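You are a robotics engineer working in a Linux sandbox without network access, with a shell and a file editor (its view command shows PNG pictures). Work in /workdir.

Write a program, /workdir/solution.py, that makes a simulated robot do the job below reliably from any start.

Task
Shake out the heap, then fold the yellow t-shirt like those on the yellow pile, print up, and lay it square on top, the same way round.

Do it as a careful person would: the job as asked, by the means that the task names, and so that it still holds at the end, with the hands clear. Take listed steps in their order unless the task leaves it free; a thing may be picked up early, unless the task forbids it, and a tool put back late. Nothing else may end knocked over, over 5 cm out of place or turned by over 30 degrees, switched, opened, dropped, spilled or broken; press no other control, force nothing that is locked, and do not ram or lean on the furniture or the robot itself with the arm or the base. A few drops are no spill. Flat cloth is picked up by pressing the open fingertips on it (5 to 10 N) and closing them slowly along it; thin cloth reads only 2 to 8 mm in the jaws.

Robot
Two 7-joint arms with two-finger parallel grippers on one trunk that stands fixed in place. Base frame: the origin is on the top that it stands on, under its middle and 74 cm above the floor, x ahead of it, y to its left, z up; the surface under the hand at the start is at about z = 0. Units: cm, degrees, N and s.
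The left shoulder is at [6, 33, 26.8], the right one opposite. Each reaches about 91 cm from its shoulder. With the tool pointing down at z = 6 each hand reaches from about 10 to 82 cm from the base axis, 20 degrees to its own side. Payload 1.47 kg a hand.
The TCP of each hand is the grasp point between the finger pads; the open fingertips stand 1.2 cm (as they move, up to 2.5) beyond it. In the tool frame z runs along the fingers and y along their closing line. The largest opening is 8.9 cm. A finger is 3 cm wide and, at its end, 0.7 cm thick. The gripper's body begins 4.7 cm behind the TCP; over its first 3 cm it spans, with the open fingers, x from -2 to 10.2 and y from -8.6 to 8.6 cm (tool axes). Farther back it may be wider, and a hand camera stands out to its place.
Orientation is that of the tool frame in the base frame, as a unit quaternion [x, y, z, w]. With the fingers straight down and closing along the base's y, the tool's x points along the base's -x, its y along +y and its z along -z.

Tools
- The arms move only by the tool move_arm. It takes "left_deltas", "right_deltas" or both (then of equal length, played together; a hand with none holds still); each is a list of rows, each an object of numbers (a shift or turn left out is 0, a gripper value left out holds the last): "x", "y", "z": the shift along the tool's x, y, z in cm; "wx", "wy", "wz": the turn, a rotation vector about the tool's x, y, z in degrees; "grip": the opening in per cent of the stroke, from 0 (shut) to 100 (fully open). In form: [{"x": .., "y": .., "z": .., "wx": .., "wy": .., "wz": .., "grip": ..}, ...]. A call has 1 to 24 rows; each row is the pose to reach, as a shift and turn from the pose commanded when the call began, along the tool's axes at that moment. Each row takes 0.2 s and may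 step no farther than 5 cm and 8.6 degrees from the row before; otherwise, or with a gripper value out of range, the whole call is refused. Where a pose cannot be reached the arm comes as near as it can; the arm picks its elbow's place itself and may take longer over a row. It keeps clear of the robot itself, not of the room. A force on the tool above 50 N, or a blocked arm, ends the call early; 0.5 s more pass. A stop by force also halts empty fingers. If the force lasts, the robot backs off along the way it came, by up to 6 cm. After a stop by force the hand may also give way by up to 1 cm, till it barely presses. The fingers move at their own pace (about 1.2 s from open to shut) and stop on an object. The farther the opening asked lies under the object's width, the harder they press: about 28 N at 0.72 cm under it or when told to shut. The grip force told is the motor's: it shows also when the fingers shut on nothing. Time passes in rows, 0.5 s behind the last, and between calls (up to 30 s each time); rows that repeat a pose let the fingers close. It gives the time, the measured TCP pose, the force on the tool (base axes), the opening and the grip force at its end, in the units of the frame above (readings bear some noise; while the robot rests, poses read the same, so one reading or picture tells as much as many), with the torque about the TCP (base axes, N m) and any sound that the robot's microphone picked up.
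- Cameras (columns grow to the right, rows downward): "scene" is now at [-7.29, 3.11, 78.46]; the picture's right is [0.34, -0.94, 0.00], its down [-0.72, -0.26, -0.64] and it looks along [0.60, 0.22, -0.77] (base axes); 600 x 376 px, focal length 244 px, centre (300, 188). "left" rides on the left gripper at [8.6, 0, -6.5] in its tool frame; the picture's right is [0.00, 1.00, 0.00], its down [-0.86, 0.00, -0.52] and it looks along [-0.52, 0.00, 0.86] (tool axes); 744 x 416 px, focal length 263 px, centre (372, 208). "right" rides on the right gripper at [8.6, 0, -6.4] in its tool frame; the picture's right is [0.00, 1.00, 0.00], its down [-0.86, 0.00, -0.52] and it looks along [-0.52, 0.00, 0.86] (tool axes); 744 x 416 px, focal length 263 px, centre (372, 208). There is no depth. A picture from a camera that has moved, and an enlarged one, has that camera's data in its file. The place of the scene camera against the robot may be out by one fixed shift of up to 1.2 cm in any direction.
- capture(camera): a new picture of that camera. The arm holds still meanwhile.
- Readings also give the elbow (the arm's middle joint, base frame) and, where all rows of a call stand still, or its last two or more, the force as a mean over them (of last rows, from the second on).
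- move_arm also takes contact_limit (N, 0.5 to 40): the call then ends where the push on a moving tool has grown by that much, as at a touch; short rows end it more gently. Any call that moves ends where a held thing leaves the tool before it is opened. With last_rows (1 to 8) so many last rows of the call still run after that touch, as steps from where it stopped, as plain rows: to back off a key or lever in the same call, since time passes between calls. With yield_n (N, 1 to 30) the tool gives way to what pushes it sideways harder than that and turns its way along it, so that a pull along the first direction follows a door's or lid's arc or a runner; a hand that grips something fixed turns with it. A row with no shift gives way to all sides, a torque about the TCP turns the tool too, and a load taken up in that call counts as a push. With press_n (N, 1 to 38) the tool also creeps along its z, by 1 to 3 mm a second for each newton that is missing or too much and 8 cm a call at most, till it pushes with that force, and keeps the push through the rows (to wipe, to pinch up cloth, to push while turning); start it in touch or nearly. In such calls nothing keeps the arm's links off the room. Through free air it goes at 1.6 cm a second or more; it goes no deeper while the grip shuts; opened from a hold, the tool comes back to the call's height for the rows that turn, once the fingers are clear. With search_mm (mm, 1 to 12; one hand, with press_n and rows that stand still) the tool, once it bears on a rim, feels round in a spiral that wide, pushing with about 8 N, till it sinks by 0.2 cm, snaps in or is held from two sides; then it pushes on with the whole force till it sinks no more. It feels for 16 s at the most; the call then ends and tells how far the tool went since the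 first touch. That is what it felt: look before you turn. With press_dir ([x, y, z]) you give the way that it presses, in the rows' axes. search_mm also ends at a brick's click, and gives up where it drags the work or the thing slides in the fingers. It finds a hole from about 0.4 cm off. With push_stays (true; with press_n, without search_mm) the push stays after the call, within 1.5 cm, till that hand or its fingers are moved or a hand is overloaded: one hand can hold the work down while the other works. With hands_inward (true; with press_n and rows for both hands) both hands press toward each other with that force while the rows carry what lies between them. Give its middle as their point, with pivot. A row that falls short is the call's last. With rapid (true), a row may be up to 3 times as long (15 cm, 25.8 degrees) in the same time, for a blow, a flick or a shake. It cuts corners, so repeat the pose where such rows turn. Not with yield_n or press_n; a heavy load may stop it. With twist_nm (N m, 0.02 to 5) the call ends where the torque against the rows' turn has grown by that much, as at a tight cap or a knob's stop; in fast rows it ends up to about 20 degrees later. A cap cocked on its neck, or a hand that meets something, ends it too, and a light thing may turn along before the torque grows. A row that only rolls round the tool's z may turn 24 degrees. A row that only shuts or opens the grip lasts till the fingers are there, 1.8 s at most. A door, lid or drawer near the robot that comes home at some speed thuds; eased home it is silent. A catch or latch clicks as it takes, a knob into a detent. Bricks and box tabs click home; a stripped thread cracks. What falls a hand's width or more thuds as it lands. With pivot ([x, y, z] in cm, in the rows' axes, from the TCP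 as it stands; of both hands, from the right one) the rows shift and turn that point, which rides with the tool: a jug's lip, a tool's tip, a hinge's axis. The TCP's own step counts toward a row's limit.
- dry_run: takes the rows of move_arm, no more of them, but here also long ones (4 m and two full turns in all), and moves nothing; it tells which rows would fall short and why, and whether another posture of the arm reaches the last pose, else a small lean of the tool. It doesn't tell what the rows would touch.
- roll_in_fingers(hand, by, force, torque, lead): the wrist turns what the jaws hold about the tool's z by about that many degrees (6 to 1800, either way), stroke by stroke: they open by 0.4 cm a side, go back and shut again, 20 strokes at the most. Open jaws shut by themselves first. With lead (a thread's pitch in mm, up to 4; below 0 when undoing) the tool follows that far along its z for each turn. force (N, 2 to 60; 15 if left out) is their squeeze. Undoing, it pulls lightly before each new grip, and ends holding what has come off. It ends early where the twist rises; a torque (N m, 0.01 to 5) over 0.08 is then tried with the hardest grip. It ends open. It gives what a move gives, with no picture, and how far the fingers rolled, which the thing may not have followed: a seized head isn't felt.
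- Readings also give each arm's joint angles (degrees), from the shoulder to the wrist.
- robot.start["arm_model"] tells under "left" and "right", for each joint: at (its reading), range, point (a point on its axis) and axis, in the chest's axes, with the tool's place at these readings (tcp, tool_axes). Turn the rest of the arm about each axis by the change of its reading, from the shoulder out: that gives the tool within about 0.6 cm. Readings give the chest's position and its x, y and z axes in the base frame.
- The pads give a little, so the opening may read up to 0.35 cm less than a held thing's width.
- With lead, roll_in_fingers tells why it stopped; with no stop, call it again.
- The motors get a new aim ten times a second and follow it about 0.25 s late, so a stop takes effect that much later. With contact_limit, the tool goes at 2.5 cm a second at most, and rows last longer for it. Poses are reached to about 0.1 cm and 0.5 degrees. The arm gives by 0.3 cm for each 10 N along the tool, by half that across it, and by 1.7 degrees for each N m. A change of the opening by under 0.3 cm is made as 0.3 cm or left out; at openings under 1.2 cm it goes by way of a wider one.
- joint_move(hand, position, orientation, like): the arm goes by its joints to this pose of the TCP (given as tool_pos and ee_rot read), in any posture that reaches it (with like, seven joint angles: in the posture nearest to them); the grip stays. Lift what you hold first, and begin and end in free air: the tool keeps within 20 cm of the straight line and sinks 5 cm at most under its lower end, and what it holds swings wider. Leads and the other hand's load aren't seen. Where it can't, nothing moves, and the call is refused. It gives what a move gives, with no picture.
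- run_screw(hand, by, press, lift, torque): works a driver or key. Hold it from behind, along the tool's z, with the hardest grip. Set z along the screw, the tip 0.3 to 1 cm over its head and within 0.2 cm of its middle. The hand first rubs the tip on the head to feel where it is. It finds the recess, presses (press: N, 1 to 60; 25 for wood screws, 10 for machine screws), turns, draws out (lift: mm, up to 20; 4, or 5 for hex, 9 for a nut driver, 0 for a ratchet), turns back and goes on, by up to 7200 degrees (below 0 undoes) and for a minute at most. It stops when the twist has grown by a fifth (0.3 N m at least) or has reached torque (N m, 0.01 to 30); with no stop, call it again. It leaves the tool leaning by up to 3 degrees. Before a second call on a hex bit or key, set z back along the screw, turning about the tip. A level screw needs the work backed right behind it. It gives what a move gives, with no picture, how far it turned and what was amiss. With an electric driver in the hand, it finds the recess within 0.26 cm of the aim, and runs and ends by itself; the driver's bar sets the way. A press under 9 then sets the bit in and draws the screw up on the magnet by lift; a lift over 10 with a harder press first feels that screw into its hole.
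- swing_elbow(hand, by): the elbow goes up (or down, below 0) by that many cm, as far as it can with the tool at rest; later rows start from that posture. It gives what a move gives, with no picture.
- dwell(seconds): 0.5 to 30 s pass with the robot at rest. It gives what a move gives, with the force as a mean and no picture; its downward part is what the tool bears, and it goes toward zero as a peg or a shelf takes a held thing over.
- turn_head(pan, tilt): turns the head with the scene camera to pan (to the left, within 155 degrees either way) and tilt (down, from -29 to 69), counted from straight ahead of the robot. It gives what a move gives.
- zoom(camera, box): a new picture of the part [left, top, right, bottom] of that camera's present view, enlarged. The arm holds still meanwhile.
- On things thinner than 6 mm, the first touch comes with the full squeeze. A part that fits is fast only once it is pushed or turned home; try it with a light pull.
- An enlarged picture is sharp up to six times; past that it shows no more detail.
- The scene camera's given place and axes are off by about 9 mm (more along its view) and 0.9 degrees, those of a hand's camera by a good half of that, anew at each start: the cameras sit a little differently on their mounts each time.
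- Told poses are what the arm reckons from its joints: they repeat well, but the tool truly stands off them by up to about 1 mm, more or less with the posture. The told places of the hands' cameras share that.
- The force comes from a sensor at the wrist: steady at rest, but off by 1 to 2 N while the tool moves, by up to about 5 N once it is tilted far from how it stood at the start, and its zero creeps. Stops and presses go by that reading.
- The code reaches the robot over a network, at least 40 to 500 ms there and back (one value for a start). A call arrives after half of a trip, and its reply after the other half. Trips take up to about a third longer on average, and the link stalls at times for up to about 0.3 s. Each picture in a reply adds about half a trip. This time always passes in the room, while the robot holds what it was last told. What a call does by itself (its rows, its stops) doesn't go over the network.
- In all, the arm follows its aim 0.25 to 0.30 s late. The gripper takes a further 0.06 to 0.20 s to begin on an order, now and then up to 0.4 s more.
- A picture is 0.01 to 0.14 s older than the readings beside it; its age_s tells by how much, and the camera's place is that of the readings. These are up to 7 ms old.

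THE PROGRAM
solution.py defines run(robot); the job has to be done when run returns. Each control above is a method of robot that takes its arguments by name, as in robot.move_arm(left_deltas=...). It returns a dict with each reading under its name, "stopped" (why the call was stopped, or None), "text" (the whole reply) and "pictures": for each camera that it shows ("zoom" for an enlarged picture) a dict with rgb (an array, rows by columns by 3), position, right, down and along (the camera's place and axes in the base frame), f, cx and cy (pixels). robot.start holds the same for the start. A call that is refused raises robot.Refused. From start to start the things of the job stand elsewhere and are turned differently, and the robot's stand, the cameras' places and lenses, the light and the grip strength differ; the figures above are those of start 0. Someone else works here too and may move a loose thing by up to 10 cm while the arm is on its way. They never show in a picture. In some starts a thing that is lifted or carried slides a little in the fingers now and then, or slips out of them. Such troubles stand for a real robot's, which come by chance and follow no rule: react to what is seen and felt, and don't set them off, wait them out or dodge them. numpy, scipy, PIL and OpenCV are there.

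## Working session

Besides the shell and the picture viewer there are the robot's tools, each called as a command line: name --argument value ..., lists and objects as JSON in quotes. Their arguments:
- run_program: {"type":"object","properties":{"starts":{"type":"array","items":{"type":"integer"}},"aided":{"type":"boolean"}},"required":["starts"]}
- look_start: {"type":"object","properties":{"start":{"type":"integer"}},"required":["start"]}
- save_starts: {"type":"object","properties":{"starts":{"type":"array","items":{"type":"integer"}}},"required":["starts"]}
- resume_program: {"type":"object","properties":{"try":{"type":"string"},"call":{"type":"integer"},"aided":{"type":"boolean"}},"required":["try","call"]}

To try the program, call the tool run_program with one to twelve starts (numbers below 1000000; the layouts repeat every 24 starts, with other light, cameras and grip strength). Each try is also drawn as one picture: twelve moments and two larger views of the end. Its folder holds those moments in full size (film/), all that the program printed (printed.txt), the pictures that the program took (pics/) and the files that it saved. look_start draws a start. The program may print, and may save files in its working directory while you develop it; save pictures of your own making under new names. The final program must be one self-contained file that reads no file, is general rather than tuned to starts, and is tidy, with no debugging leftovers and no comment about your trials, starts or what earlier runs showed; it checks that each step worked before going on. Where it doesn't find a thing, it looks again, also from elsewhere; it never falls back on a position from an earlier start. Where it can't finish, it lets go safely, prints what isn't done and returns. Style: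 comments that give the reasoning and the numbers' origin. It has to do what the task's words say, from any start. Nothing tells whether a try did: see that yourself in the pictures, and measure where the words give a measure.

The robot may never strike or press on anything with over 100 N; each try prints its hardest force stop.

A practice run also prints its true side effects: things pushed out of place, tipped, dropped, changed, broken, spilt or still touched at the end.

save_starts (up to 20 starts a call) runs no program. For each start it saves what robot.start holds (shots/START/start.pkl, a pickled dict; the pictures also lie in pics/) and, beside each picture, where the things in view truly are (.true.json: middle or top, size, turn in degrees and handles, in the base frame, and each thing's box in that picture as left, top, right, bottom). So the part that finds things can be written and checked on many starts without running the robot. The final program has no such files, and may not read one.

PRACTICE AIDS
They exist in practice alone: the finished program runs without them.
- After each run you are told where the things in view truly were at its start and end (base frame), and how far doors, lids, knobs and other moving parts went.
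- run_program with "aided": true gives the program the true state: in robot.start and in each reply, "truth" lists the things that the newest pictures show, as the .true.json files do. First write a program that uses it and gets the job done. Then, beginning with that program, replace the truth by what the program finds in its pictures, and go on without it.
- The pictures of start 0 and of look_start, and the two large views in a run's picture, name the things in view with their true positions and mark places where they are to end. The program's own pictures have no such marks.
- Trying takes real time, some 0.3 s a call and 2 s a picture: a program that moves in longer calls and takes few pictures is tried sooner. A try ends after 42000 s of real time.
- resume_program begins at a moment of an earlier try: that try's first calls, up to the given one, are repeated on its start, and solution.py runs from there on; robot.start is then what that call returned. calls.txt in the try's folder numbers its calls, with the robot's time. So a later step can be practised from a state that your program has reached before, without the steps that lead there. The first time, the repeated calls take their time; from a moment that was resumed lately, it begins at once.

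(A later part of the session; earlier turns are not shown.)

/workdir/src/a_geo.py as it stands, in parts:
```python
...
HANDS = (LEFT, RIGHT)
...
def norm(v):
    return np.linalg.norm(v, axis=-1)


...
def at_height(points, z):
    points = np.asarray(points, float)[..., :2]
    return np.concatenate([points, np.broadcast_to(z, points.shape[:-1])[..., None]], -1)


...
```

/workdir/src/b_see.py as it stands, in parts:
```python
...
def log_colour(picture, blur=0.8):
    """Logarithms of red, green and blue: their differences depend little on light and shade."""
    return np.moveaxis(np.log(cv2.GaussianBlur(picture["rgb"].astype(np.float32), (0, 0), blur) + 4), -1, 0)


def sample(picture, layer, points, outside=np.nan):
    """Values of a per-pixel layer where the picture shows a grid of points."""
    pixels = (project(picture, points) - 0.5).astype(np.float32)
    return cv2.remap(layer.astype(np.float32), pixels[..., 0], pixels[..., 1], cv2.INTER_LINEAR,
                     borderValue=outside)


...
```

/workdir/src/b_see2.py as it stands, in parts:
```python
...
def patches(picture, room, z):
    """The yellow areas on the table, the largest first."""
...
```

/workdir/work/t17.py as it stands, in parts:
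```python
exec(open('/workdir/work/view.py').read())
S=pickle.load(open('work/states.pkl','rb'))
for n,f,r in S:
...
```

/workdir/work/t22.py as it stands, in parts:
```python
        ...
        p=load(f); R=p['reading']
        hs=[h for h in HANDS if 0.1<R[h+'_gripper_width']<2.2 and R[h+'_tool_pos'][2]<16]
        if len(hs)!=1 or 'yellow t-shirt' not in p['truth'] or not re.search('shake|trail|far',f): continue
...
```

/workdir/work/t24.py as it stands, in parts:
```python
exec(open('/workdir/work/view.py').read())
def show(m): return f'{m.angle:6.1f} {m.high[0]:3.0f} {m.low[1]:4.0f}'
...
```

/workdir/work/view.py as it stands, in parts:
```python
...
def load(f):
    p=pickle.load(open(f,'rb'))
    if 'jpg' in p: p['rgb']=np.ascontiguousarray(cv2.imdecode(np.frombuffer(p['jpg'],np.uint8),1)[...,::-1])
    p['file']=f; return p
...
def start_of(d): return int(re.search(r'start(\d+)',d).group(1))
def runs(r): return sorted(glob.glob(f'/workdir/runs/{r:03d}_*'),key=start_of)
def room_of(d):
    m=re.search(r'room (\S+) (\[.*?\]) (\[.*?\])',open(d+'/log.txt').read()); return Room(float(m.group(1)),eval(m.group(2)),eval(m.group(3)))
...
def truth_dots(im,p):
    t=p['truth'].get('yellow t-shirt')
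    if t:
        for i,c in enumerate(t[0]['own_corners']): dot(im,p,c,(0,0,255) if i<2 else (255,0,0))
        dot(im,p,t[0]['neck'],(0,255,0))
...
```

```bash
cd /workdir
cat > work/t25.py <<'E'
"""collects head-camera states with the hands off the cloth"""
exec(open('/workdir/work/view.py').read())
S=[]
for r in map(int,sys.argv[1:]):
  for d in runs(r):
    try: room=room_of(d)
    except: continue
    for f in sorted(glob.glob(d+'/p*look_zoom.pkl')):
        p=load(f); R=p['reading']
        if min(R[h+'_tool_pos'][2] for h in HANDS)<25 or 'yellow t-shirt' not in p['truth']: continue
        pa=patches(p,room,0.5)
        if pa and pa[0].area>300: S.append((f'{r}:{start_of(d)}:{p["call"]}',f,d))
pickle.dump(S,open('work/states.pkl','wb')); print(len(S))
E
python3 work/t25.py 10 11 14; cat > work/t26.py <<'E'
exec(open('/workdir/work/view.py').read())
rows=[]
for n,f,d in pickle.load(open('work/states.pkl','rb')):
    p=load(f); pa=patches(p,room_of(d),0.5)[0]; t=p['truth']['yellow t-shirt'][0]
    if pa.area<500: continue
    C=np.array(t['own_corners']); N=np.array(t['neck']); u=(C[3]-C[2])[:2]; v=N[:2]-C[2:,:2].mean(0); side=(u[0]*v[1]-u[1]*v[0])/norm(u)
    red,green,blue=log_colour(p); pts=pa.points[ndimage.binary_erosion(pa.mask,iterations=4)[pa.mask>0]]
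    hue=sample(p,red-green,at_height(pts,.5)[:,None,:][::2],9)[:,0]; m=np.median(hue)
    rows.append((side,norm(u),n,m,[(hue<m-k).sum() for k in (0.2,0.28,0.4,0.5)]))
for s,l,n,m,c in sorted(rows):
    if l>34: print(f'{n} {s:.0f} {m:.2f}',*c,end=' | ')
E
python3 work/t26.py; grep -h "<< measure_packet\|^pile truth" runs/014_start*/log.txt | sed "s/'name': 'folded yellow t-shirt', //g; s/'size': [^]]*], //g; s/, 'tilt[^}]*}//g; s/cpu.*//" | paste - - | cut -c1-200
```

```text
175
14:0:75 -11 0.22 143 131 113 2 | 14:8:57 -10 0.23 3 2 1 0 | 14:8:74 -10 0.23 0 0 0 0 | 10:15:81 -9 0.22 131 121 103 1 | 11:1:123 -9 0.27 142 125 108 5 | 11:12:132 -9 0.20 139 124 106 0 | 11:8:58 -9 0.23 154 141 118 30 | 11:15:123 -9 0.22 158 146 122 54 | 14:12:57 -9 0.20 0 0 0 0 | 14:17:160 -9 0.26 134 127 106 0 | 10:15:72 -9 0.22 133 118 104 2 | 10:15:63 -9 0.22 128 122 105 6 | 10:15:54 -8 0.22 132 119 106 6 | 14:0:111 -8 0.22 149 141 122 2 | 14:8:93 -8 0.23 0 0 0 0 | 14:8:107 -8 0.23 0 0 0 0 | 14:0:93 -8 0.21 159 147 129 1 | 11:5:150 -7 0.23 91 82 62 3 | 11:22:130 -7 0.24 0 0 0 0 | 11:18:85 -7 0.24 0 0 0 0 | 11:13:112 -6 0.23 0 0 0 0 | 11:0:113 -6 0.21 0 0 0 0 | 11:8:131 -6 0.23 0 0 0 0 | 14:15:137 -6 0.22 138 126 107 7 | 11:0:56 -5 0.20 136 129 110 0 | 14:0:57 -5 0.21 124 117 103 0 | 11:8:91 -5 0.23 91 80 66 16 | 14:22:57 -3 0.24 117 107 87 0 | 14:13:54 0 0.23 0 0 0 0 | 11:8:74 2 0.23 0 0 0 0 | 14:5:75 3 0.23 0 0 0 0 | 14:18:112 4 0.24 56 46 21 1 | 14:13:89 7 0.23 0 0 0 0 | 14:15:117 7 0.22 0 0 0 0 | 11:17:55 7 0.26 0 0 0 0 | 14:13:72 7 0.23 0 0 0 0 | 14:17:91 7 0.27 0 0 0 0 | 14:17:140 7 0.27 0 0 0 0 | 14:17:109 7 0.27 0 0 0 0 | 14:17:74 7 0.26 0 0 0 0 | 14:17:55 8 0.27 0 0 0 0 | 14:3:77 8 0.22 0 0 0 0 | 14:18:77 8 0.24 0 0 0 0 | 14:18:94 9 0.24 0 0 0 0 | 14:15:97 9 0.22 0 0 0 0 | 14:18:57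 9 0.24 0 0 0 0 | 14:17:126 9 0.26 0 0 0 0 | 11:5:56 9 0.24 0 0 0 0 | 11:15:64 9 0.22 0 0 0 0 | 14:5:55 9 0.24 0 0 0 0 | 11:1:63 9 0.27 0 0 0 0 | 14:1:80 9 0.27 0 0 0 0 | 10:0:81 9 0.22 0 0 0 0 | 11:22:58 9 0.24 0 0 0 0 | 10:0:72 9 0.22 0 0 0 0 | 10:0:63 9 0.22 0 0 0 0 | 14:3:57 9 0.22 0 0 0 0 | 14:1:62 10 0.27 0 0 0 0 | << measure_packet [34.2, -37.6] -0.1 17.1 20.9 0.9 	pile truth [{'centre': [34.1, -38.3, 3.1], 'yaw': -89.0, {'centre': [34.9, -38.7, 1.0], 'yaw': -91.0]
<< measure_packet [-32.7, -38.5] -58.0 18.4 21.4 0.9 	pile truth [{'centre': [-31.4, -39.1, 3.1], 'yaw': -149.0, {'centre': [-31.7, -40.1, 1.0], 'yaw': -150.0]
<< measure_packet [-23.7, -35.6] -36.8 18.3 21.3 0.9 	pile truth [{'centre': [-23.5, -36.6, 3.1], 'yaw': -127.0, {'centre': [-22.6, -37.1, 1.0], 'yaw': -128.0]
<< measure_packet [19.2, -55.9] -9.4 17.8 20.9 0.9 	pile truth [{'centre': [19.0, -55.4, 3.1], 'yaw': -100.0, {'centre': [19.6, -56.5, 1.0], 'yaw': -101.0]
<< measure_packet [-28.3, -40.8] -74.7 18.5 21.1 0.9 	pile truth [{'centre': [-27.7, -41.2, 3.1], 'yaw': -166.0, {'centre': [-27.8, -41.5, 1.0], 'yaw': -167.0]
<< measure_packet [14.8, -61.0] -13.6 18.5 21.6 0.9 	pile truth [{'centre': [14.4, -61.2, 3.1], 'yaw': -104.0, {'centre': [15.0, -62.1, 1.0], 'yaw': -105.0]
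<< measure_packet [26.8, -60.4] 3.0 17.9 20.8 0.9 	pile truth [{'centre': [26.1, -59.9, 3.1], 'yaw': -87.0, {'centre': [27.1, -60.1, 1.0], 'yaw': -88.0]
<< measure_packet [32.2, -59.0] -24.4 18.4 22.3 0.9 	pile truth [{'centre': [32.2, -58.7, 3.1], 'yaw': -114.0, {'centre': [32.5, -59.0, 1.0], 'yaw': -116.0]
<< measure_packet [-27.2, -44.6] -25.4 18.2 21.3 0.9 	pile truth [{'centre': [-26.8, -44.1, 3.1], 'yaw': -116.0, {'centre': [-26.2, -44.8, 1.0], 'yaw': -117.0]
<< measure_packet [-19.4, -39.8] -43.8 18.3 20.9 0.9 	pile truth [{'centre': [-18.6, -39.1, 3.1], 'yaw': -134.0, {'centre': [-18.3, -40.0, 1.0], 'yaw': -136.0]
<< measure_packet [32.7, -60.4] 15.5 18.4 21.3 0.9 	pile truth [{'centre': [32.6, -60.4, 3.1], 'yaw': -74.0, {'centre': [33.5, -60.3, 1.0], 'yaw': -75.0]
<< measure_packet [-19.8, -39.3] -30.0 17.7 21.2 0.9 	pile truth [{'centre': [-19.8, -39.2, 3.1], 'yaw': -120.0, {'centre': [-19.0, -39.7, 1.0], 'yaw': -122.0]
```

```bash
cd /workdir && wc -l src/*.py && ls work
```

```text
  277 src/a_geo.py
   65 src/b_see.py
  248 src/b_see2.py
  282 src/c_arm.py
  638 src/d_job.py
   73 src/y_log.py
   93 src/z10.py
   64 src/z11.py
   79 src/z14.py
 1819 total
a.png
a1.png
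a2.png
a3.png
all.sh
b.png
build.sh
ik.py
kin.py
lib0.py
mk.sh
mock.py
rooms.pkl
s0.png
s1.png
sheet.py
states.pkl
t1.py
t10.py
t11.py
t12.py
t13.py
t14.py
t15.py
t16.py
t17.py
t18.py
t19.py
t2.py
t20.py
t21.py
t22.py
t23.py
t24.py
t25.py
t26.py
t3.py
t4.py
t5.py
t6.py
t7.py
t8.py
t9.py
view.py
why.sh
```

```bash
cd /workdir && cat src/a_geo.py src/b_see.py
```

```text
from collections import namedtuple
from itertools import permutations, product

import cv2
import numpy as np
from scipy import ndimage
from scipy.spatial.transform import Rotation

LEFT, RIGHT = "left", "right"
HANDS = (LEFT, RIGHT)
OTHER = {LEFT: RIGHT, RIGHT: LEFT}
SIDE = {LEFT: 1, RIGHT: -1}
SHOULDER = {LEFT: np.array([6.0, 33.0, 26.8]), RIGHT: np.array([6.0, -33.0, 26.8])}
UP = np.array([0.0, 0.0, 1.0])


class Trouble(Exception):
    """A step did not work; the text says what was seen or felt."""


# ------------------------------------------------------------------ geometry

def vec(*values):
    return np.array(values, float)


def norm(v):
    return np.linalg.norm(v, axis=-1)


def unit(v):
    v = np.asarray(v, float)
    return v / np.maximum(norm(v), 1e-9)[..., None]


def wrap(angle, half=180.0):
    return (angle + half) % (2 * half) - half


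def heading(v):
    return np.degrees(np.arctan2(v[..., 1], v[..., 0]))


def along(angle):
    return np.stack([np.cos(np.radians(angle)), np.sin(np.radians(angle))], -1)


def lattice(first, second):
    return np.stack(np.meshgrid(first, second, indexing="ij"), -1).astype(float)


def at_height(points, z):
    points = np.asarray(points, float)[..., :2]
    return np.concatenate([points, np.broadcast_to(z, points.shape[:-1])[..., None]], -1)


def subdivide(path, parts):
    """Cuts each leg of a path (its last axis but one) into equal parts."""
    t = np.arange(parts)[:, None] / parts
    legs = path[..., :-1, None, :] * (1 - t) + path[..., 1:, None, :] * t
    return np.concatenate([legs.reshape(path.shape[:-2] + (-1, path.shape[-1])), path[..., -1:, :]], -2)


class Frame:
    """A place on the table. Local points are (across, ahead), with an optional height."""

    def __init__(self, origin, angle):
        self.origin, self.angle = np.asarray(origin, float), angle
        self.axes = np.array([along(angle - 90), along(angle)])

    def world(self, points):
        points = np.array(points, float)
        points[..., :2] = self.origin + points[..., :2] @ self.axes
        return points

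    def local(self, points):
        return (np.asarray(points)[..., :2] - self.origin) @ self.axes.T


def bearing(hand, point):
    """The heading from the shoulder. It runs on through the inner side and past the back,
    as the arm goes there between the mast and its own base, away from the walls."""
    inward = -60 * SIDE[hand]
    return inward + wrap(heading(np.asarray(point)[..., :2] - SHOULDER[hand][:2]) - inward)


# A pose is [x, y, z, yaw, lean_x, lean_y]: yaw is the heading of the tool's x (the
# camera's side), lean is the way and the angle by which the fingers leave the vertical.
# Yaw is kept within 180 degrees of the hand's bearing from its shoulder, so that a
# straight blend of two poses never winds the last joint through its stop.

def pose(hand, xy, z, yaw=None, lean=(0.0, 0.0)):
    out = bearing(hand, xy)
    return np.r_[xy[:2], z, out if yaw is None else out + wrap(yaw - out), lean]


def raised(poses, dz):
    return poses + vec(0, 0, dz, 0, 0, 0)


def shifted(poses, shift):
    return poses + np.r_[shift, 0, 0, 0, 0]


def tool_axes(poses):
    poses = np.asarray(poses)
    tilt = np.stack([poses[..., 5], -poses[..., 4], 0 * poses[..., 4]], -1).reshape(-1, 3)
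    c, s = along(poses[..., 3]).reshape(-1, 2).T
    upright = np.array([[c, s, 0 * c], [s, -c, 0 * c], [0 * c, 0 * c, 0 * c - 1]]).transpose(2, 0, 1)
    return (Rotation.from_rotvec(tilt, degrees=True).as_matrix() @ upright).reshape(poses.shape[:-1] + (3, 3))


def pose_of(hand, position, axes, last_joint):
    lean = unit(axes[:2, 2]) * np.degrees(np.arccos(np.clip(-axes[2, 2], -1, 1)))
    x = Rotation.from_rotvec([-lean[1], lean[0], 0], degrees=True).apply(axes[:, 0])
    about = bearing(hand, position) - last_joint
    return np.r_[position, about + wrap(heading(x) - about), lean]


# From arm_model, with the arm straight up: the step to each joint from the one before. The joints
# turn about z and y by turns, and the left arm's readings count the z turns the other way.
JOINT_STEPS = np.array([(0, 0, 0), (0, 0, 0), (0, 0, 0), (5.25, 0, 29.3), (-7.75, 0, 0), (0, 0, 34.3), (-7.6, 0, 0)])
JOINT_RANGE = np.array([(-175, -116, -175, -3, -175, -95, -175), (175, 118, 175, 181, 175, 178, 175)])
JOINT_SENSE = {LEFT: vec(-1, 1, -1, 1, -1, 1, -1), RIGHT: np.ones(7)}
HAND_LENGTH, WRIST_STEP, WRIST_REACH = 24.6, 7.6, (13.5, 64.0)
# Arm and hand as balls: link, middle in that link's axes, radius. The arm's were laid over its
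# pictures; the hand's follow its description, with the jaws half open and the camera at -x.
BALLS = np.array([
    (1, 0, 7, 0, 6), (1, 0, 6, 12, 4.5), (2, 3, 6, 22, 5), (3, 0, 0, 0, 5.5), (3, 0, -6.5, 0, 5.5),
    (3, -7.75, -8.5, 7, 5), (3, -7.75, 0, 8, 5.3), (3, -7.75, 0, 18, 5.2), (4, 0, -8, 27.5, 3.8),
    (4, 0, -6.5, 34.3, 4.6), (5, 0, 0, 0, 4.8), (6, 0, 0, -4.5, 4.5), (6, 0, 0, 6, 5),
    (6, 0, 2, 14.6, 4), (6, 0, -2, 14.6, 4), (6, 0, 4.2, 19.1, 2.4), (6, 0, -4.2, 19.1, 2.4), (6, 0, 2, 25.4, 1.5),
    (6, 0, -2, 25.4, 1.5), (6, -8.6, 0, 17.6, 2.4), (6, -5.5, 0, 12.6, 2.2), (6, 5.5, 0, 11.6, 2.6)])
LINK, RADII = BALLS[:, 0].astype(int), BALLS[:, 4]


def links(hand, joints):
    """The places and axes of the seven links."""
    place, axes = SHOULDER[hand], np.eye(3)
    places, frames = [], []
    for k, step in enumerate(JOINT_STEPS):
        c, s = np.moveaxis(along(joints[..., k]), -1, 0)
        a, b = (2, 0) if k % 2 else (0, 1)
        turn = np.zeros(c.shape + (3, 3)) + np.eye(3)
        turn[..., a, a], turn[..., a, b], turn[..., b, a], turn[..., b, b] = c, -s, s, c
        place, axes = place + axes @ step, axes @ turn
        places.append(np.broadcast_to(place, c.shape + (3,)))
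        frames.append(axes)
    return np.stack(places, -2), np.stack(frames, -3)


def tcp_of(hand, joints):
    places, frames = links(hand, joints)
    return places[..., 6, :] + HAND_LENGTH * frames[..., 6, :, 2]


def approach(hand, joints, poses, times, moving=np.ones(7)):
    """Steps the joints toward the poses by the least motion, which is how the robot does it."""
    goal = tool_axes(poses) * (-1, -1, 1)
    for _ in range(times):
        places, frames = links(hand, joints)
        pivots = np.where(np.arange(7)[:, None] % 2, frames[..., 1], frames[..., 2])
        tcp = places[..., 6, :] + HAND_LENGTH * pivots[..., 6, :]
        rates = np.concatenate([np.cross(pivots, tcp[..., None, :] - places) / 100, pivots], -1) * moving[:, None]
        miss = np.concatenate([(poses[..., :3] - tcp) / 100, np.cross(frames[..., 6, :, :], goal, axis=-2).sum(-1) / 2], -1)
        step = rates @ np.linalg.solve(np.swapaxes(rates, -1, -2) @ rates + 1e-4 * np.eye(6), miss[..., None])
        step = np.degrees(step[..., 0])
        joints = joints + step / np.maximum(abs(step).max(-1, keepdims=True) / 35, 1)
    return joints


def elbow_up(hand, poses):
    """The joints that give these poses with the elbow as high as the first joint's stop allows."""
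    out = bearing(hand, poses)
    guess = np.stack(np.broadcast_arrays(out, 0, 0, 110, 0, 70, out - poses[..., 3]), -1)
    joints = approach(hand, guess, poses, 6, vec(1, 1, 0, 1, 1, 1, 1))
    excess = joints[..., :1] - np.clip(joints[..., :1], -156, 156)
    if excess.any():
        joints = approach(hand, joints + excess * vec(-1, 0, 1, 0, 0, 0, 0), poses, 3, vec(0, 1, 1, 1, 1, 1, 1))
    return joints


def joints_along(hand, paths, joints=None):
    """The joints at each pose of the paths, setting out from given ones or with the elbow up."""
    joints = elbow_up(hand, paths[..., 0, :]) if joints is None else np.broadcast_to(joints, paths.shape[:-2] + (7,))
    found = []
    for poses in np.moveaxis(paths, -2, 0):
        joints = approach(hand, joints, poses, 2)
        found.append(joints)
    return np.stack(found, -2)


def balls_of(hand, joints):
    places, frames = links(hand, joints)
    return places[..., LINK, :] + np.einsum("...bij,bj->...bi", frames[..., LINK, :, :], BALLS[:, 1:4])


def within_reach(hand, poses):
    """Leans the tool from or toward the shoulder as little as brings the wrist into reach."""
    leans = np.array(sorted(range(-20, 51, 5), key=abs), float)
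    tries = np.repeat(poses[..., None, :], len(leans), -2)
    tries[..., 4:] += along(bearing(hand, poses))[..., None, :] * leans[:, None]
    lean = np.radians(norm(tries[..., 4:]))[..., None]
    fingers = np.concatenate([unit(tries[..., 4:]) * np.sin(lean), -np.cos(lean)], -1)
    flange = tries[..., :3] - HAND_LENGTH * fingers
    side = at_height(along(bearing(hand, flange) + 90), 0.0)
    span = norm(flange - WRIST_STEP * unit(np.cross(fingers, side)) - SHOULDER[hand])
    # A wrist right over the shoulder would spin the first joint, so 10 cm are kept from there.
    margin = np.min([span - WRIST_REACH[0], WRIST_REACH[1] - span, norm(flange[..., :2] - SHOULDER[hand][:2]) - 10], 0)
    first = np.argmax(np.minimum(margin, 3), -1)
    return np.take_along_axis(tries, first[..., None, None], -2)[..., 0, :]


def gaps_between(left_joints, right_joints):
    """The least gap between the arms, for each pairing of a left path with a right one."""
    a = np.moveaxis(balls_of(LEFT, left_joints), 1, 0).astype(np.float32)
    b = np.moveaxis(balls_of(RIGHT, right_joints), 1, 0).astype(np.float32)
    a, b = a.reshape(len(a), -1, 3), b.reshape(len(b), -1, 3)
    squares = (a * a).sum(-1)[:, :, None] + (b * b).sum(-1)[:, None] - 2 * a @ b.transpose(0, 2, 1)
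    nearest = np.sqrt(np.maximum(squares.min(0), 0)).reshape(len(left_joints), len(RADII), len(right_joints), -1)
    return (nearest - RADII[:, None, None] - RADII).min((1, 3))


def post_gap(points, centre, radius, top):
    return np.hypot(np.maximum(norm(points[..., :2] - centre[:2]) - radius, 0), np.maximum(points[..., 2] - top, 0))


class Room:
    """The table top as a rectangle: u runs to the long wall, v along it to the open end."""

    # Triangulated in the pictures: the walls stand 1 cm behind the top, and the window sill
    # juts 5 cm over it, 15 to 19 cm up, along the last 31 cm before the open end.
    WALL_GAP, SILL_DEPTH, SILL_LENGTH, SILL_Z = 0.7, 5.0, 31.0, (15.0, 19.0)

    def __init__(self, angle, low, high):
        self.angle, self.low, self.high = angle, vec(*low), vec(*high)
        self.axes = np.array([along(angle), along(angle + 90)])

    def inside(self, points):
        """How far points are from the nearest edge of the top (negative: beyond it)."""
        uv = np.asarray(points)[..., :2] @ self.axes.T
        return np.minimum(uv - self.low, self.high - uv).min(-1)

    def free(self, points):
        """How far table points are from an edge and from the feet of the robot."""
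        feet = [norm(points[..., :2] - SHOULDER[h][:2]) - 6.5 for h in HANDS]
        return np.min(feet + [norm(points[..., :2] - vec(2, 0)) - 6, self.inside(points)], 0)

    def gaps(self, points):
        """How far points are from the walls and the sill."""
        u, v = np.moveaxis(points[..., :2] @ self.axes.T, -1, 0)
        z = points[..., 2]
        sill = norm(np.maximum(np.stack([self.high[0] - self.SILL_DEPTH - u, self.high[1] - self.SILL_LENGTH - v,
                                         np.maximum(self.SILL_Z[0] - z, z - self.SILL_Z[1])], -1), 0))
        return np.min([self.high[0] + self.WALL_GAP - u, v - self.low[1] + self.WALL_GAP, sill], 0)

    def clearance(self, hand, poses, joints, load=()):
        """The least room that hand and arm have, the ends of reach and of the joints included.
        A load is a set of balls (across the jaws, depth under the TCP, radius)."""
        balls, (places, frames) = balls_of(hand, joints), links(hand, joints)
        tcp = places[..., 6, :] + HAND_LENGTH * frames[..., 6, :, 2]
        radii = RADII
        for across, depth, radius in load:
            ball = tcp + across * frames[..., 6, :, 0] - depth * UP
            balls, radii = np.concatenate([balls, ball[..., None, :]], -2), np.r_[radii, radius]
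        own = np.where(np.r_[LINK == 6, np.ones(len(load))], post_gap(balls, SHOULDER[hand], 6, 33), 99)
        robot = np.min([own, post_gap(balls, SHOULDER[OTHER[hand]], 8, 36),
                        post_gap(balls, vec(0, 0), 2.5, 90), post_gap(balls, vec(3, 0), 4.5, 10)], 0)
        stops = np.minimum(joints - JOINT_RANGE[0], JOINT_RANGE[1] - joints).min(-1)
        # With the wrist straight two joints line up, and the arm may wind itself round them.
        guarded = np.min([(robot - radii).min(-1), WRIST_REACH[1] - norm(places[..., 5, :] - SHOULDER[hand]),
                          8 - 4 * norm(tcp - poses[..., :3]), stops / 3 - 1, joints[..., 5] / 3 - 1], 0)
        # The robot itself keeps within these bounds, so a near miss counts for less than at a wall.
        return np.min([(self.gaps(balls) - radii).min(-1), np.maximum(guarded, guarded / 4)], 0)

    def clearance_at(self, hand, poses):
        return self.clearance(hand, poses, elbow_up(hand, poses))


# -------------------------------------------------------------------- vision

def project(picture, points):
    d = np.asarray(points, float) - picture["position"]
    depth = np.maximum(d @ picture["along"], 1e-3)
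    return np.stack([picture["cx"] + picture["f"] * (d @ picture["right"]) / depth,
                     picture["cy"] + picture["f"] * (d @ picture["down"]) / depth], -1)


def unproject(picture, pixels, z):
    pixels = np.asarray(pixels, float)
    ray = picture["along"] + ((pixels[..., :1] - picture["cx"]) * picture["right"]
                              + (pixels[..., 1:] - picture["cy"]) * picture["down"]) / picture["f"]
    return picture["position"] + ray * (z - picture["position"][2]) / np.minimum(ray[..., 2:], -1e-3)


def log_colour(picture, blur=0.8):
    """Logarithms of red, green and blue: their differences depend little on light and shade."""
    return np.moveaxis(np.log(cv2.GaussianBlur(picture["rgb"].astype(np.float32), (0, 0), blur) + 4), -1, 0)


def sample(picture, layer, points, outside=np.nan):
    """Values of a per-pixel layer where the picture shows a grid of points."""
    pixels = (project(picture, points) - 0.5).astype(np.float32)
    return cv2.remap(layer.astype(np.float32), pixels[..., 0], pixels[..., 1], cv2.INTER_LINEAR,
                     borderValue=outside)


TABLE_SIZE = (80, 120)  # measured in plan views of the top


def find_room(pictures):
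    """Fits the table's rectangle. Walls and floor are both warmer in colour than the grey top,
    so red over blue steps up across each of its edges, by 0.06 at the least."""
    ticks = np.arange(-110.0, 110.5)
    grid = np.stack(np.meshgrid(ticks, ticks, [0.0], indexing="ij"), -1)[:, :, 0]
    slopes = []
    for picture in pictures:
        red, _, blue = log_colour(picture, 1.0)
        warmth = cv2.GaussianBlur(sample(picture, red - blue, grid), (5, 5), 1.0)
        slope = np.nan_to_num(np.stack(np.gradient(warmth), -1))
        # Capped, so that the length of an edge counts and not its contrast.
        slopes.append(slope / np.maximum(norm(slope), 0.02)[..., None])
    slope = np.sum(slopes, 0).astype(np.float32)
    middle = len(ticks) // 2

    def fit(angle):
        turn = cv2.getRotationMatrix2D((middle, middle), -angle, 1)
        turned = cv2.warpAffine(slope, turn, slope.shape[:2]) @ np.array([along(angle), along(angle + 90)]).T
        steps = turned * (abs(turned) > 0.9 * norm(turned)[..., None])
        score = 0
        for k in (0, 1):
            # Sum along each side, for every place of the rectangle's low corner.
            sums = np.cumsum(steps[..., k], 1 - k)
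            (a, b), size = np.ogrid[middle - 45:middle, middle - 95:middle - 30], TABLE_SIZE
            sides = sums[a + size[0], b + size[1]] - sums[a + size[0], b] - sums[a, b + size[1]] + sums[a, b]
            score = score + sides
        i, j = np.unravel_index(np.argmax(score), score.shape)
        return score[i, j], angle, vec(i - 45, j - 95)

    _, angle, _ = max((fit(a) for a in np.arange(-66, 24, 3.0)), key=lambda f: f[0])
    _, angle, low = max((fit(a) for a in angle + np.arange(-2, 2.1, 0.5)), key=lambda f: f[0])
    return Room(angle, low, low + TABLE_SIZE)
```

```bash
cd /workdir && cat src/b_see2.py
```

```text
def yellow_mask(picture):
    """Green squared over red times blue is e^0.55 on the shirts and about e^0.06 on the table."""
    red, green, blue = log_colour(picture)
    mask = (2 * green - red - blue > 0.3) & (red - green > -0.6) & (green > np.log(22))
    return cv2.morphologyEx(mask.astype(np.uint8), cv2.MORPH_OPEN, np.ones((3, 3), np.uint8))


def other_things(picture, room):
    """Table points covered by something strongly coloured that is not yellow."""
    red, green, blue = log_colour(picture, 1.5)
    grid = at_height(lattice(np.arange(-60, 90, 2), np.arange(-90, 70, 2)), 1.5)
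    tint = sample(picture, np.where(green > np.log(18), red + blue - 2 * green, 0), grid, 0)
    return grid[ndimage.binary_opening((tint > 0.3) & (room.inside(grid) > 2), np.ones((2, 2)))][:, :2]


def resample(outline, step):
    closed = np.r_[outline, outline[:1]]
    run = np.r_[0, np.cumsum(norm(np.diff(closed, axis=0)))]
    return np.stack([np.interp(np.arange(0, run[-1], step), run, c) for c in closed.T], -1)


NUDGES = np.array(list(product((0, -1, 1), repeat=3))) * (1, 1, 3)


def laid_out(places, points):
    """Local points in each of many frames, given as (x, y, angle)."""
    return places[:, None, :2] + points @ np.stack([along(places[:, 2] - 90), along(places[:, 2])], 1)


def best_place(misfit, places):
    """Improves guesses of (x, y, angle) in ever smaller steps; gives the best with its misfit."""
    for step in (1.5, 1.5, 1, 1, 0.5, 0.5, 0.25, 0.25, 0.12):
        tries = places[:, None] + step * NUDGES
        places = tries[np.arange(len(tries)), misfit(tries.reshape(-1, 3)).reshape(len(tries), -1).argmin(1)]
    misfits = misfit(places)
    return misfits.min(), places[misfits.argmin()]


class Shape:
    """An area in plan view."""

    CELL, STEP, MARGIN = 0.25, 0.3, 20.0

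    def __init__(self, corners):
        self.outline = resample(corners, self.STEP)
        self.low = self.outline.min(0) - self.MARGIN
        self.mask = np.zeros(((np.ptp(self.outline, axis=0) + 2 * self.MARGIN) / self.CELL).astype(int), np.uint8)
        cv2.fillPoly(self.mask, [np.round((self.outline - self.low)[:, ::-1] / self.CELL * 16).astype(np.int32)], 1, shift=4)
        self.points = self.low + np.argwhere(self.mask) * self.CELL
        self.area, self.centre = len(self.points) * self.CELL ** 2, self.points.mean(0)
        inner, outer = (cv2.distanceTransform(m, cv2.DIST_L2, 5) for m in (self.mask, 1 - self.mask))
        self.distance = (outer - inner) * self.CELL

    def outside(self, points):
        """How far points lie outside the rim (negative: inside)."""
        cells = np.moveaxis((np.asarray(points) - self.low) / self.CELL, -1, 0)
        return ndimage.map_coordinates(self.distance, cells.reshape(2, -1), order=1, mode="nearest").reshape(cells.shape[1:])

    def covers(self, points):
        return (self.outside(points) < 0).astype(float)

    def inward(self, points, radius=3.0):
        """The way into the cloth from rim points, and the share of a disc round them that is
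        cloth: a half on a straight edge, a quarter at a square corner."""
        disc = lattice(*[np.linspace(-radius, radius, 16)] * 2).reshape(-1, 2)
        disc = disc[norm(disc) < radius]
        inside = self.covers(np.asarray(points)[..., None, :] + disc)
        return unit(inside @ disc), inside.mean(-1)

    def tips(self):
        """The rim's outward corners, the sharpest first."""
        share = ndimage.gaussian_filter1d(self.inward(self.outline)[1], 1.0, mode="wrap")
        found = np.flatnonzero((share <= ndimage.minimum_filter1d(share, 21, mode="wrap")) & (share < 0.41))
        return self.outline[found[np.argsort(share[found])]]

    def farthest(self, measure):
        """The rim point with the greatest measure; a corner counts up to 3 cm more than an edge."""
        return self.outline[np.argmax(measure(self.outline) - 12 * self.inward(self.outline)[1])]

    def ends(self):
        first = self.farthest(lambda p: norm(p[:, None] - p[::5]).max(1))
        return first, self.farthest(lambda p: norm(p - first))

    def settle(self, frames, points):
        """From the best of some guesses, the frame that puts its local points on the rim."""
        places = np.array([(*frame.origin, frame.angle) for frame in frames])
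        _, place = best_place(lambda tries: np.minimum(abs(self.outside(laid_out(tries, points))), 2).mean(-1), places)
        return Frame(place[:2], place[2])

    def rim_from(self, frame, start, way):
        """The last cloth on the way out from a point, all in a frame."""
        ray = start + np.arange(0, 30, 0.1)[:, None] * way
        return ray[np.flatnonzero(np.r_[True, self.outside(frame.world(ray[1:])) < 0])[-1]]

    def box(self):
        """The tightest rectangle: middle, sides, heading of the first side, share that is cloth."""
        middle, sides, angle = cv2.minAreaRect(self.outline.astype(np.float32))
        return vec(*middle), vec(*sides), angle, self.area / max(np.prod(sides), 1)


class Patch(Shape):
    """A yellow area of a picture, taken to lie at a given height."""

    def __init__(self, picture, contour, z):
        super().__init__(unproject(picture, contour + 0.5, z)[:, :2])
        self.picture, self.z = picture, z
        height, width = picture["rgb"].shape[:2]
        self.cut = bool((contour < 2).any() or (contour > (width - 3, height - 3)).any())

    def printed(self):
        """The points that show the green print: red is below green there, well above on yellow."""
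        red, green, _ = log_colour(self.picture)
        points = self.points[ndimage.binary_erosion(self.mask, iterations=4)[self.mask > 0]]
        hue = sample(self.picture, red - green, at_height(points, self.z)[:, None, :][::2], 9)[:, 0]
        return points[::2][hue < np.median(hue) - 0.28]


def patches(picture, room, z):
    """The yellow areas on the table, the largest first."""
    found = []
    for contour in cv2.findContours(yellow_mask(picture), cv2.RETR_EXTERNAL, cv2.CHAIN_APPROX_NONE)[0]:
        points = unproject(picture, contour[:, 0] + 0.5, z)[:, :2]
        if len(points) > 30 and np.mean(room.inside(points) > -3) > 0.7 and np.ptp(points, axis=0).max() < 120:
            if cv2.contourArea(points.astype(np.float32)) > 25:
                found.append(Patch(picture, contour[:, 0], z))
    return sorted(found, key=lambda patch: -patch.area)


def realign(patch, picture, point, near=9.0):
    """How far the cloth round a point lies from where the patch has it, as a hand camera sees
    it from near, and the share of that view which then agrees."""
    slack, cell = 6.5, Patch.CELL
    ticks = np.arange(-near, near + 0.01, cell)
    layer = 2.0 * yellow_mask(picture) - 1
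    layer[int(picture["cy"] + 0.15 * picture["f"]):] = 0  # the fingers stand below this row
    seen = sample(picture, layer, at_height(point + lattice(ticks, ticks), patch.z), 0)
    ticks = np.arange(-near - slack, near + slack + 0.01, cell)
    expected = (2 * patch.covers(point + lattice(ticks, ticks)) - 1).astype(np.float32)
    match = cv2.matchTemplate(expected, seen, cv2.TM_CCORR) / max(abs(seen).sum(), 1)
    shifts = lattice(*[np.linspace(slack, -slack, len(match))] * 2)
    best = np.unravel_index(np.argmax(match - (norm(shifts) / near) ** 2 / 8), match.shape)
    return shifts[best], (1 + match[best]) / 2


class Packet(Frame):
    """A folded shirt: its middle, its heading toward the collar, its width and length."""

    def __init__(self, patch):
        middle, sides, angle, self.fill = patch.box()
        green = patch.printed()
        if patch.cut or len(green) < 60:
            raise Trouble("no whole folded shirt with a print is in view")
        # The print lies nearer to the fold than to the collar.
        quarter = int(np.round((heading(middle - green.mean(0)) - angle) / 90))
        super().__init__(middle, wrap(angle + 90 * quarter))
        self.length, self.width = sides[quarter % 2], sides[1 - quarter % 2]
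        self.patch = patch


# The open shirt, measured in plan views, in cm from the middle of its hem.
HEM_CORNER, ARMPIT, CUFF, SLEEVE_TIP = vec(15.3, 0), vec(15.6, 26.4), vec(19.2, 25.3), vec(24.2, 33)
SHOULDER_END, COLLAR, LENGTH, PRINT_MIDDLE = vec(14, 39.7), vec(6.6, 42.7), 43.7, vec(0, 29)
HALF_PATTERN = np.array([HEM_CORNER, ARMPIT, CUFF, SLEEVE_TIP, SHOULDER_END, COLLAR, (5.2, LENGTH), (2.5, 42.2)])
PATTERN = Shape(np.r_[HALF_PATTERN, HALF_PATTERN[::-1] * (-1, 1)])


class Shirt(Frame):
    """The pattern laid on a patch, open or doubled over along one straight edge of the patch,
    as a shirt lies after it was put down from two hands. The frame is that of the collar's side.
    misfit is the mean distance between the two rims."""

    def __init__(self, patch):
        self.patch, self.green = patch, patch.printed()
        hull = cv2.approxPolyDP(cv2.convexHull(patch.outline.astype(np.float32)), 1.2, True)[:, 0].astype(float)
        edges = sorted(zip(hull, np.roll(hull, 1, 0)), key=lambda edge: -norm(edge[0] - edge[1]))[:2]
        self.misfit, (x, y, angle), self.crease = min((self.fit(*edge) for edge in edges), key=lambda fit: fit[0])
        super().__init__(vec(x, y) - PATTERN.centre[1] * along(angle), angle)
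        if self.crease.local(self.world((0, LENGTH)))[1] < 0:
            super().__init__(self.crease.world(self.crease.local(self.origin) * (1, -1)), wrap(2 * self.crease.angle - 180 - angle))

    def fit(self, a, b):
        patch = self.patch
        crease = Frame(a, heading(b - a) + 90)
        crease = Frame(a, crease.angle + 180 * (crease.local(patch.centre)[1] < 0))
        rim = patch.outline[::6]
        rim = rim[crease.local(rim)[:, 1] > 1.5]
        rims = np.array([rim, crease.world(crease.local(rim) * (1, -1))])
        pattern = np.r_[PATTERN.outline[::7], [PRINT_MIDDLE]] - PATTERN.centre

        def misfit(places):
            axes = np.stack([along(places[:, 2] - 90), along(places[:, 2])], 1)
            laid = crease.local(laid_out(places, pattern))
            laid[..., 1] = abs(laid[..., 1])
            laid = crease.world(laid)
            over = np.clip(patch.outside(laid), 0, 5).mean(-1)
            if len(self.green) > 20:
                over += 0.2 * np.clip(norm(laid[:, -1] - np.median(self.green, 0)) - 3.5, 0, 6)
            local = (rims[:, None] - places[:, None, :2]) @ axes.transpose(0, 2, 1) + PATTERN.centre
            return over + np.minimum(abs(PATTERN.outside(local).min(0)), 5).mean(-1)

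        # The shirt's middle lies near the patch, or up to half its depth nearer to the crease.
        x, y = crease.local(patch.centre)
        middles = crease.world(lattice(x + np.arange(-9, 9.1, 3), np.arange(-1, y + 4, 3)).reshape(-1, 2))
        places = np.array([(*middle, angle) for middle in middles for angle in range(0, 360, 10)])
        return *best_place(misfit, places[np.argsort(misfit(places))[:12]]), crease

    def placed(self, points):
        """Where points of the pattern lie, those beyond the crease doubled back."""
        laid = self.crease.local(self.world(points))
        laid[..., 1] = abs(laid[..., 1])
        return self.crease.world(laid)

    def free_corner(self, point):
        """Where a corner of the pattern can be pinched with no other part on or under it, or None."""
        place = self.crease.local(self.world(point))
        beneath = self.local(self.crease.world(place * (1, -1)))
        rim = self.patch.outline[norm(self.patch.outline - self.placed(point)) < 5]
        if len(rim) and (abs(place[1]) < 5 or PATTERN.outside(beneath) > 1.5):
            shares = self.patch.inward(rim)[1]
            if shares.min() < 0.42:
                return rim[np.argmin(shares + norm(rim - self.placed(point)) / 60)]
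        return None


# The hem and 20 cm of each side, which is short of the sleeves.
LOWER_BODY = subdivide(HEM_CORNER[0] * np.array([(-1, 0), (-1, 0), (1, 0), (1, 0)]) + np.outer((20, 0, 0, 20), (0, 1)), 15)


def find_body(patch):
    """The shirt's frame, if its hem lies straight between two square corners; otherwise None."""
    frames = [Frame((a + b) / 2, heading(b - a) + 90) for a, b in permutations(patch.tips(), 2)
              if abs(norm(a - b) - 2 * HEM_CORNER[0]) < 5]
    frames = [frame for frame in frames if frame.local(patch.centre)[1] > 12]
    if not frames:
        return None
    body = patch.settle(frames, LOWER_BODY)
    return body if abs(patch.outside(body.world(LOWER_BODY))).max() < 2.5 else None


def strays(patch, body):
    """How far the rim strays from the open pattern: on the body, and on the sleeves."""
    own, seen = PATTERN.outline, body.local(patch.outline)
    points = np.r_[own, seen]
    gaps = abs(np.r_[patch.outside(body.world(own)), PATTERN.outside(seen)])
    sleeve = (abs(points[:, 0]) > 11) & (points[:, 1] > 20)
    return gaps[~sleeve].max(), gaps[sleeve].max()
```

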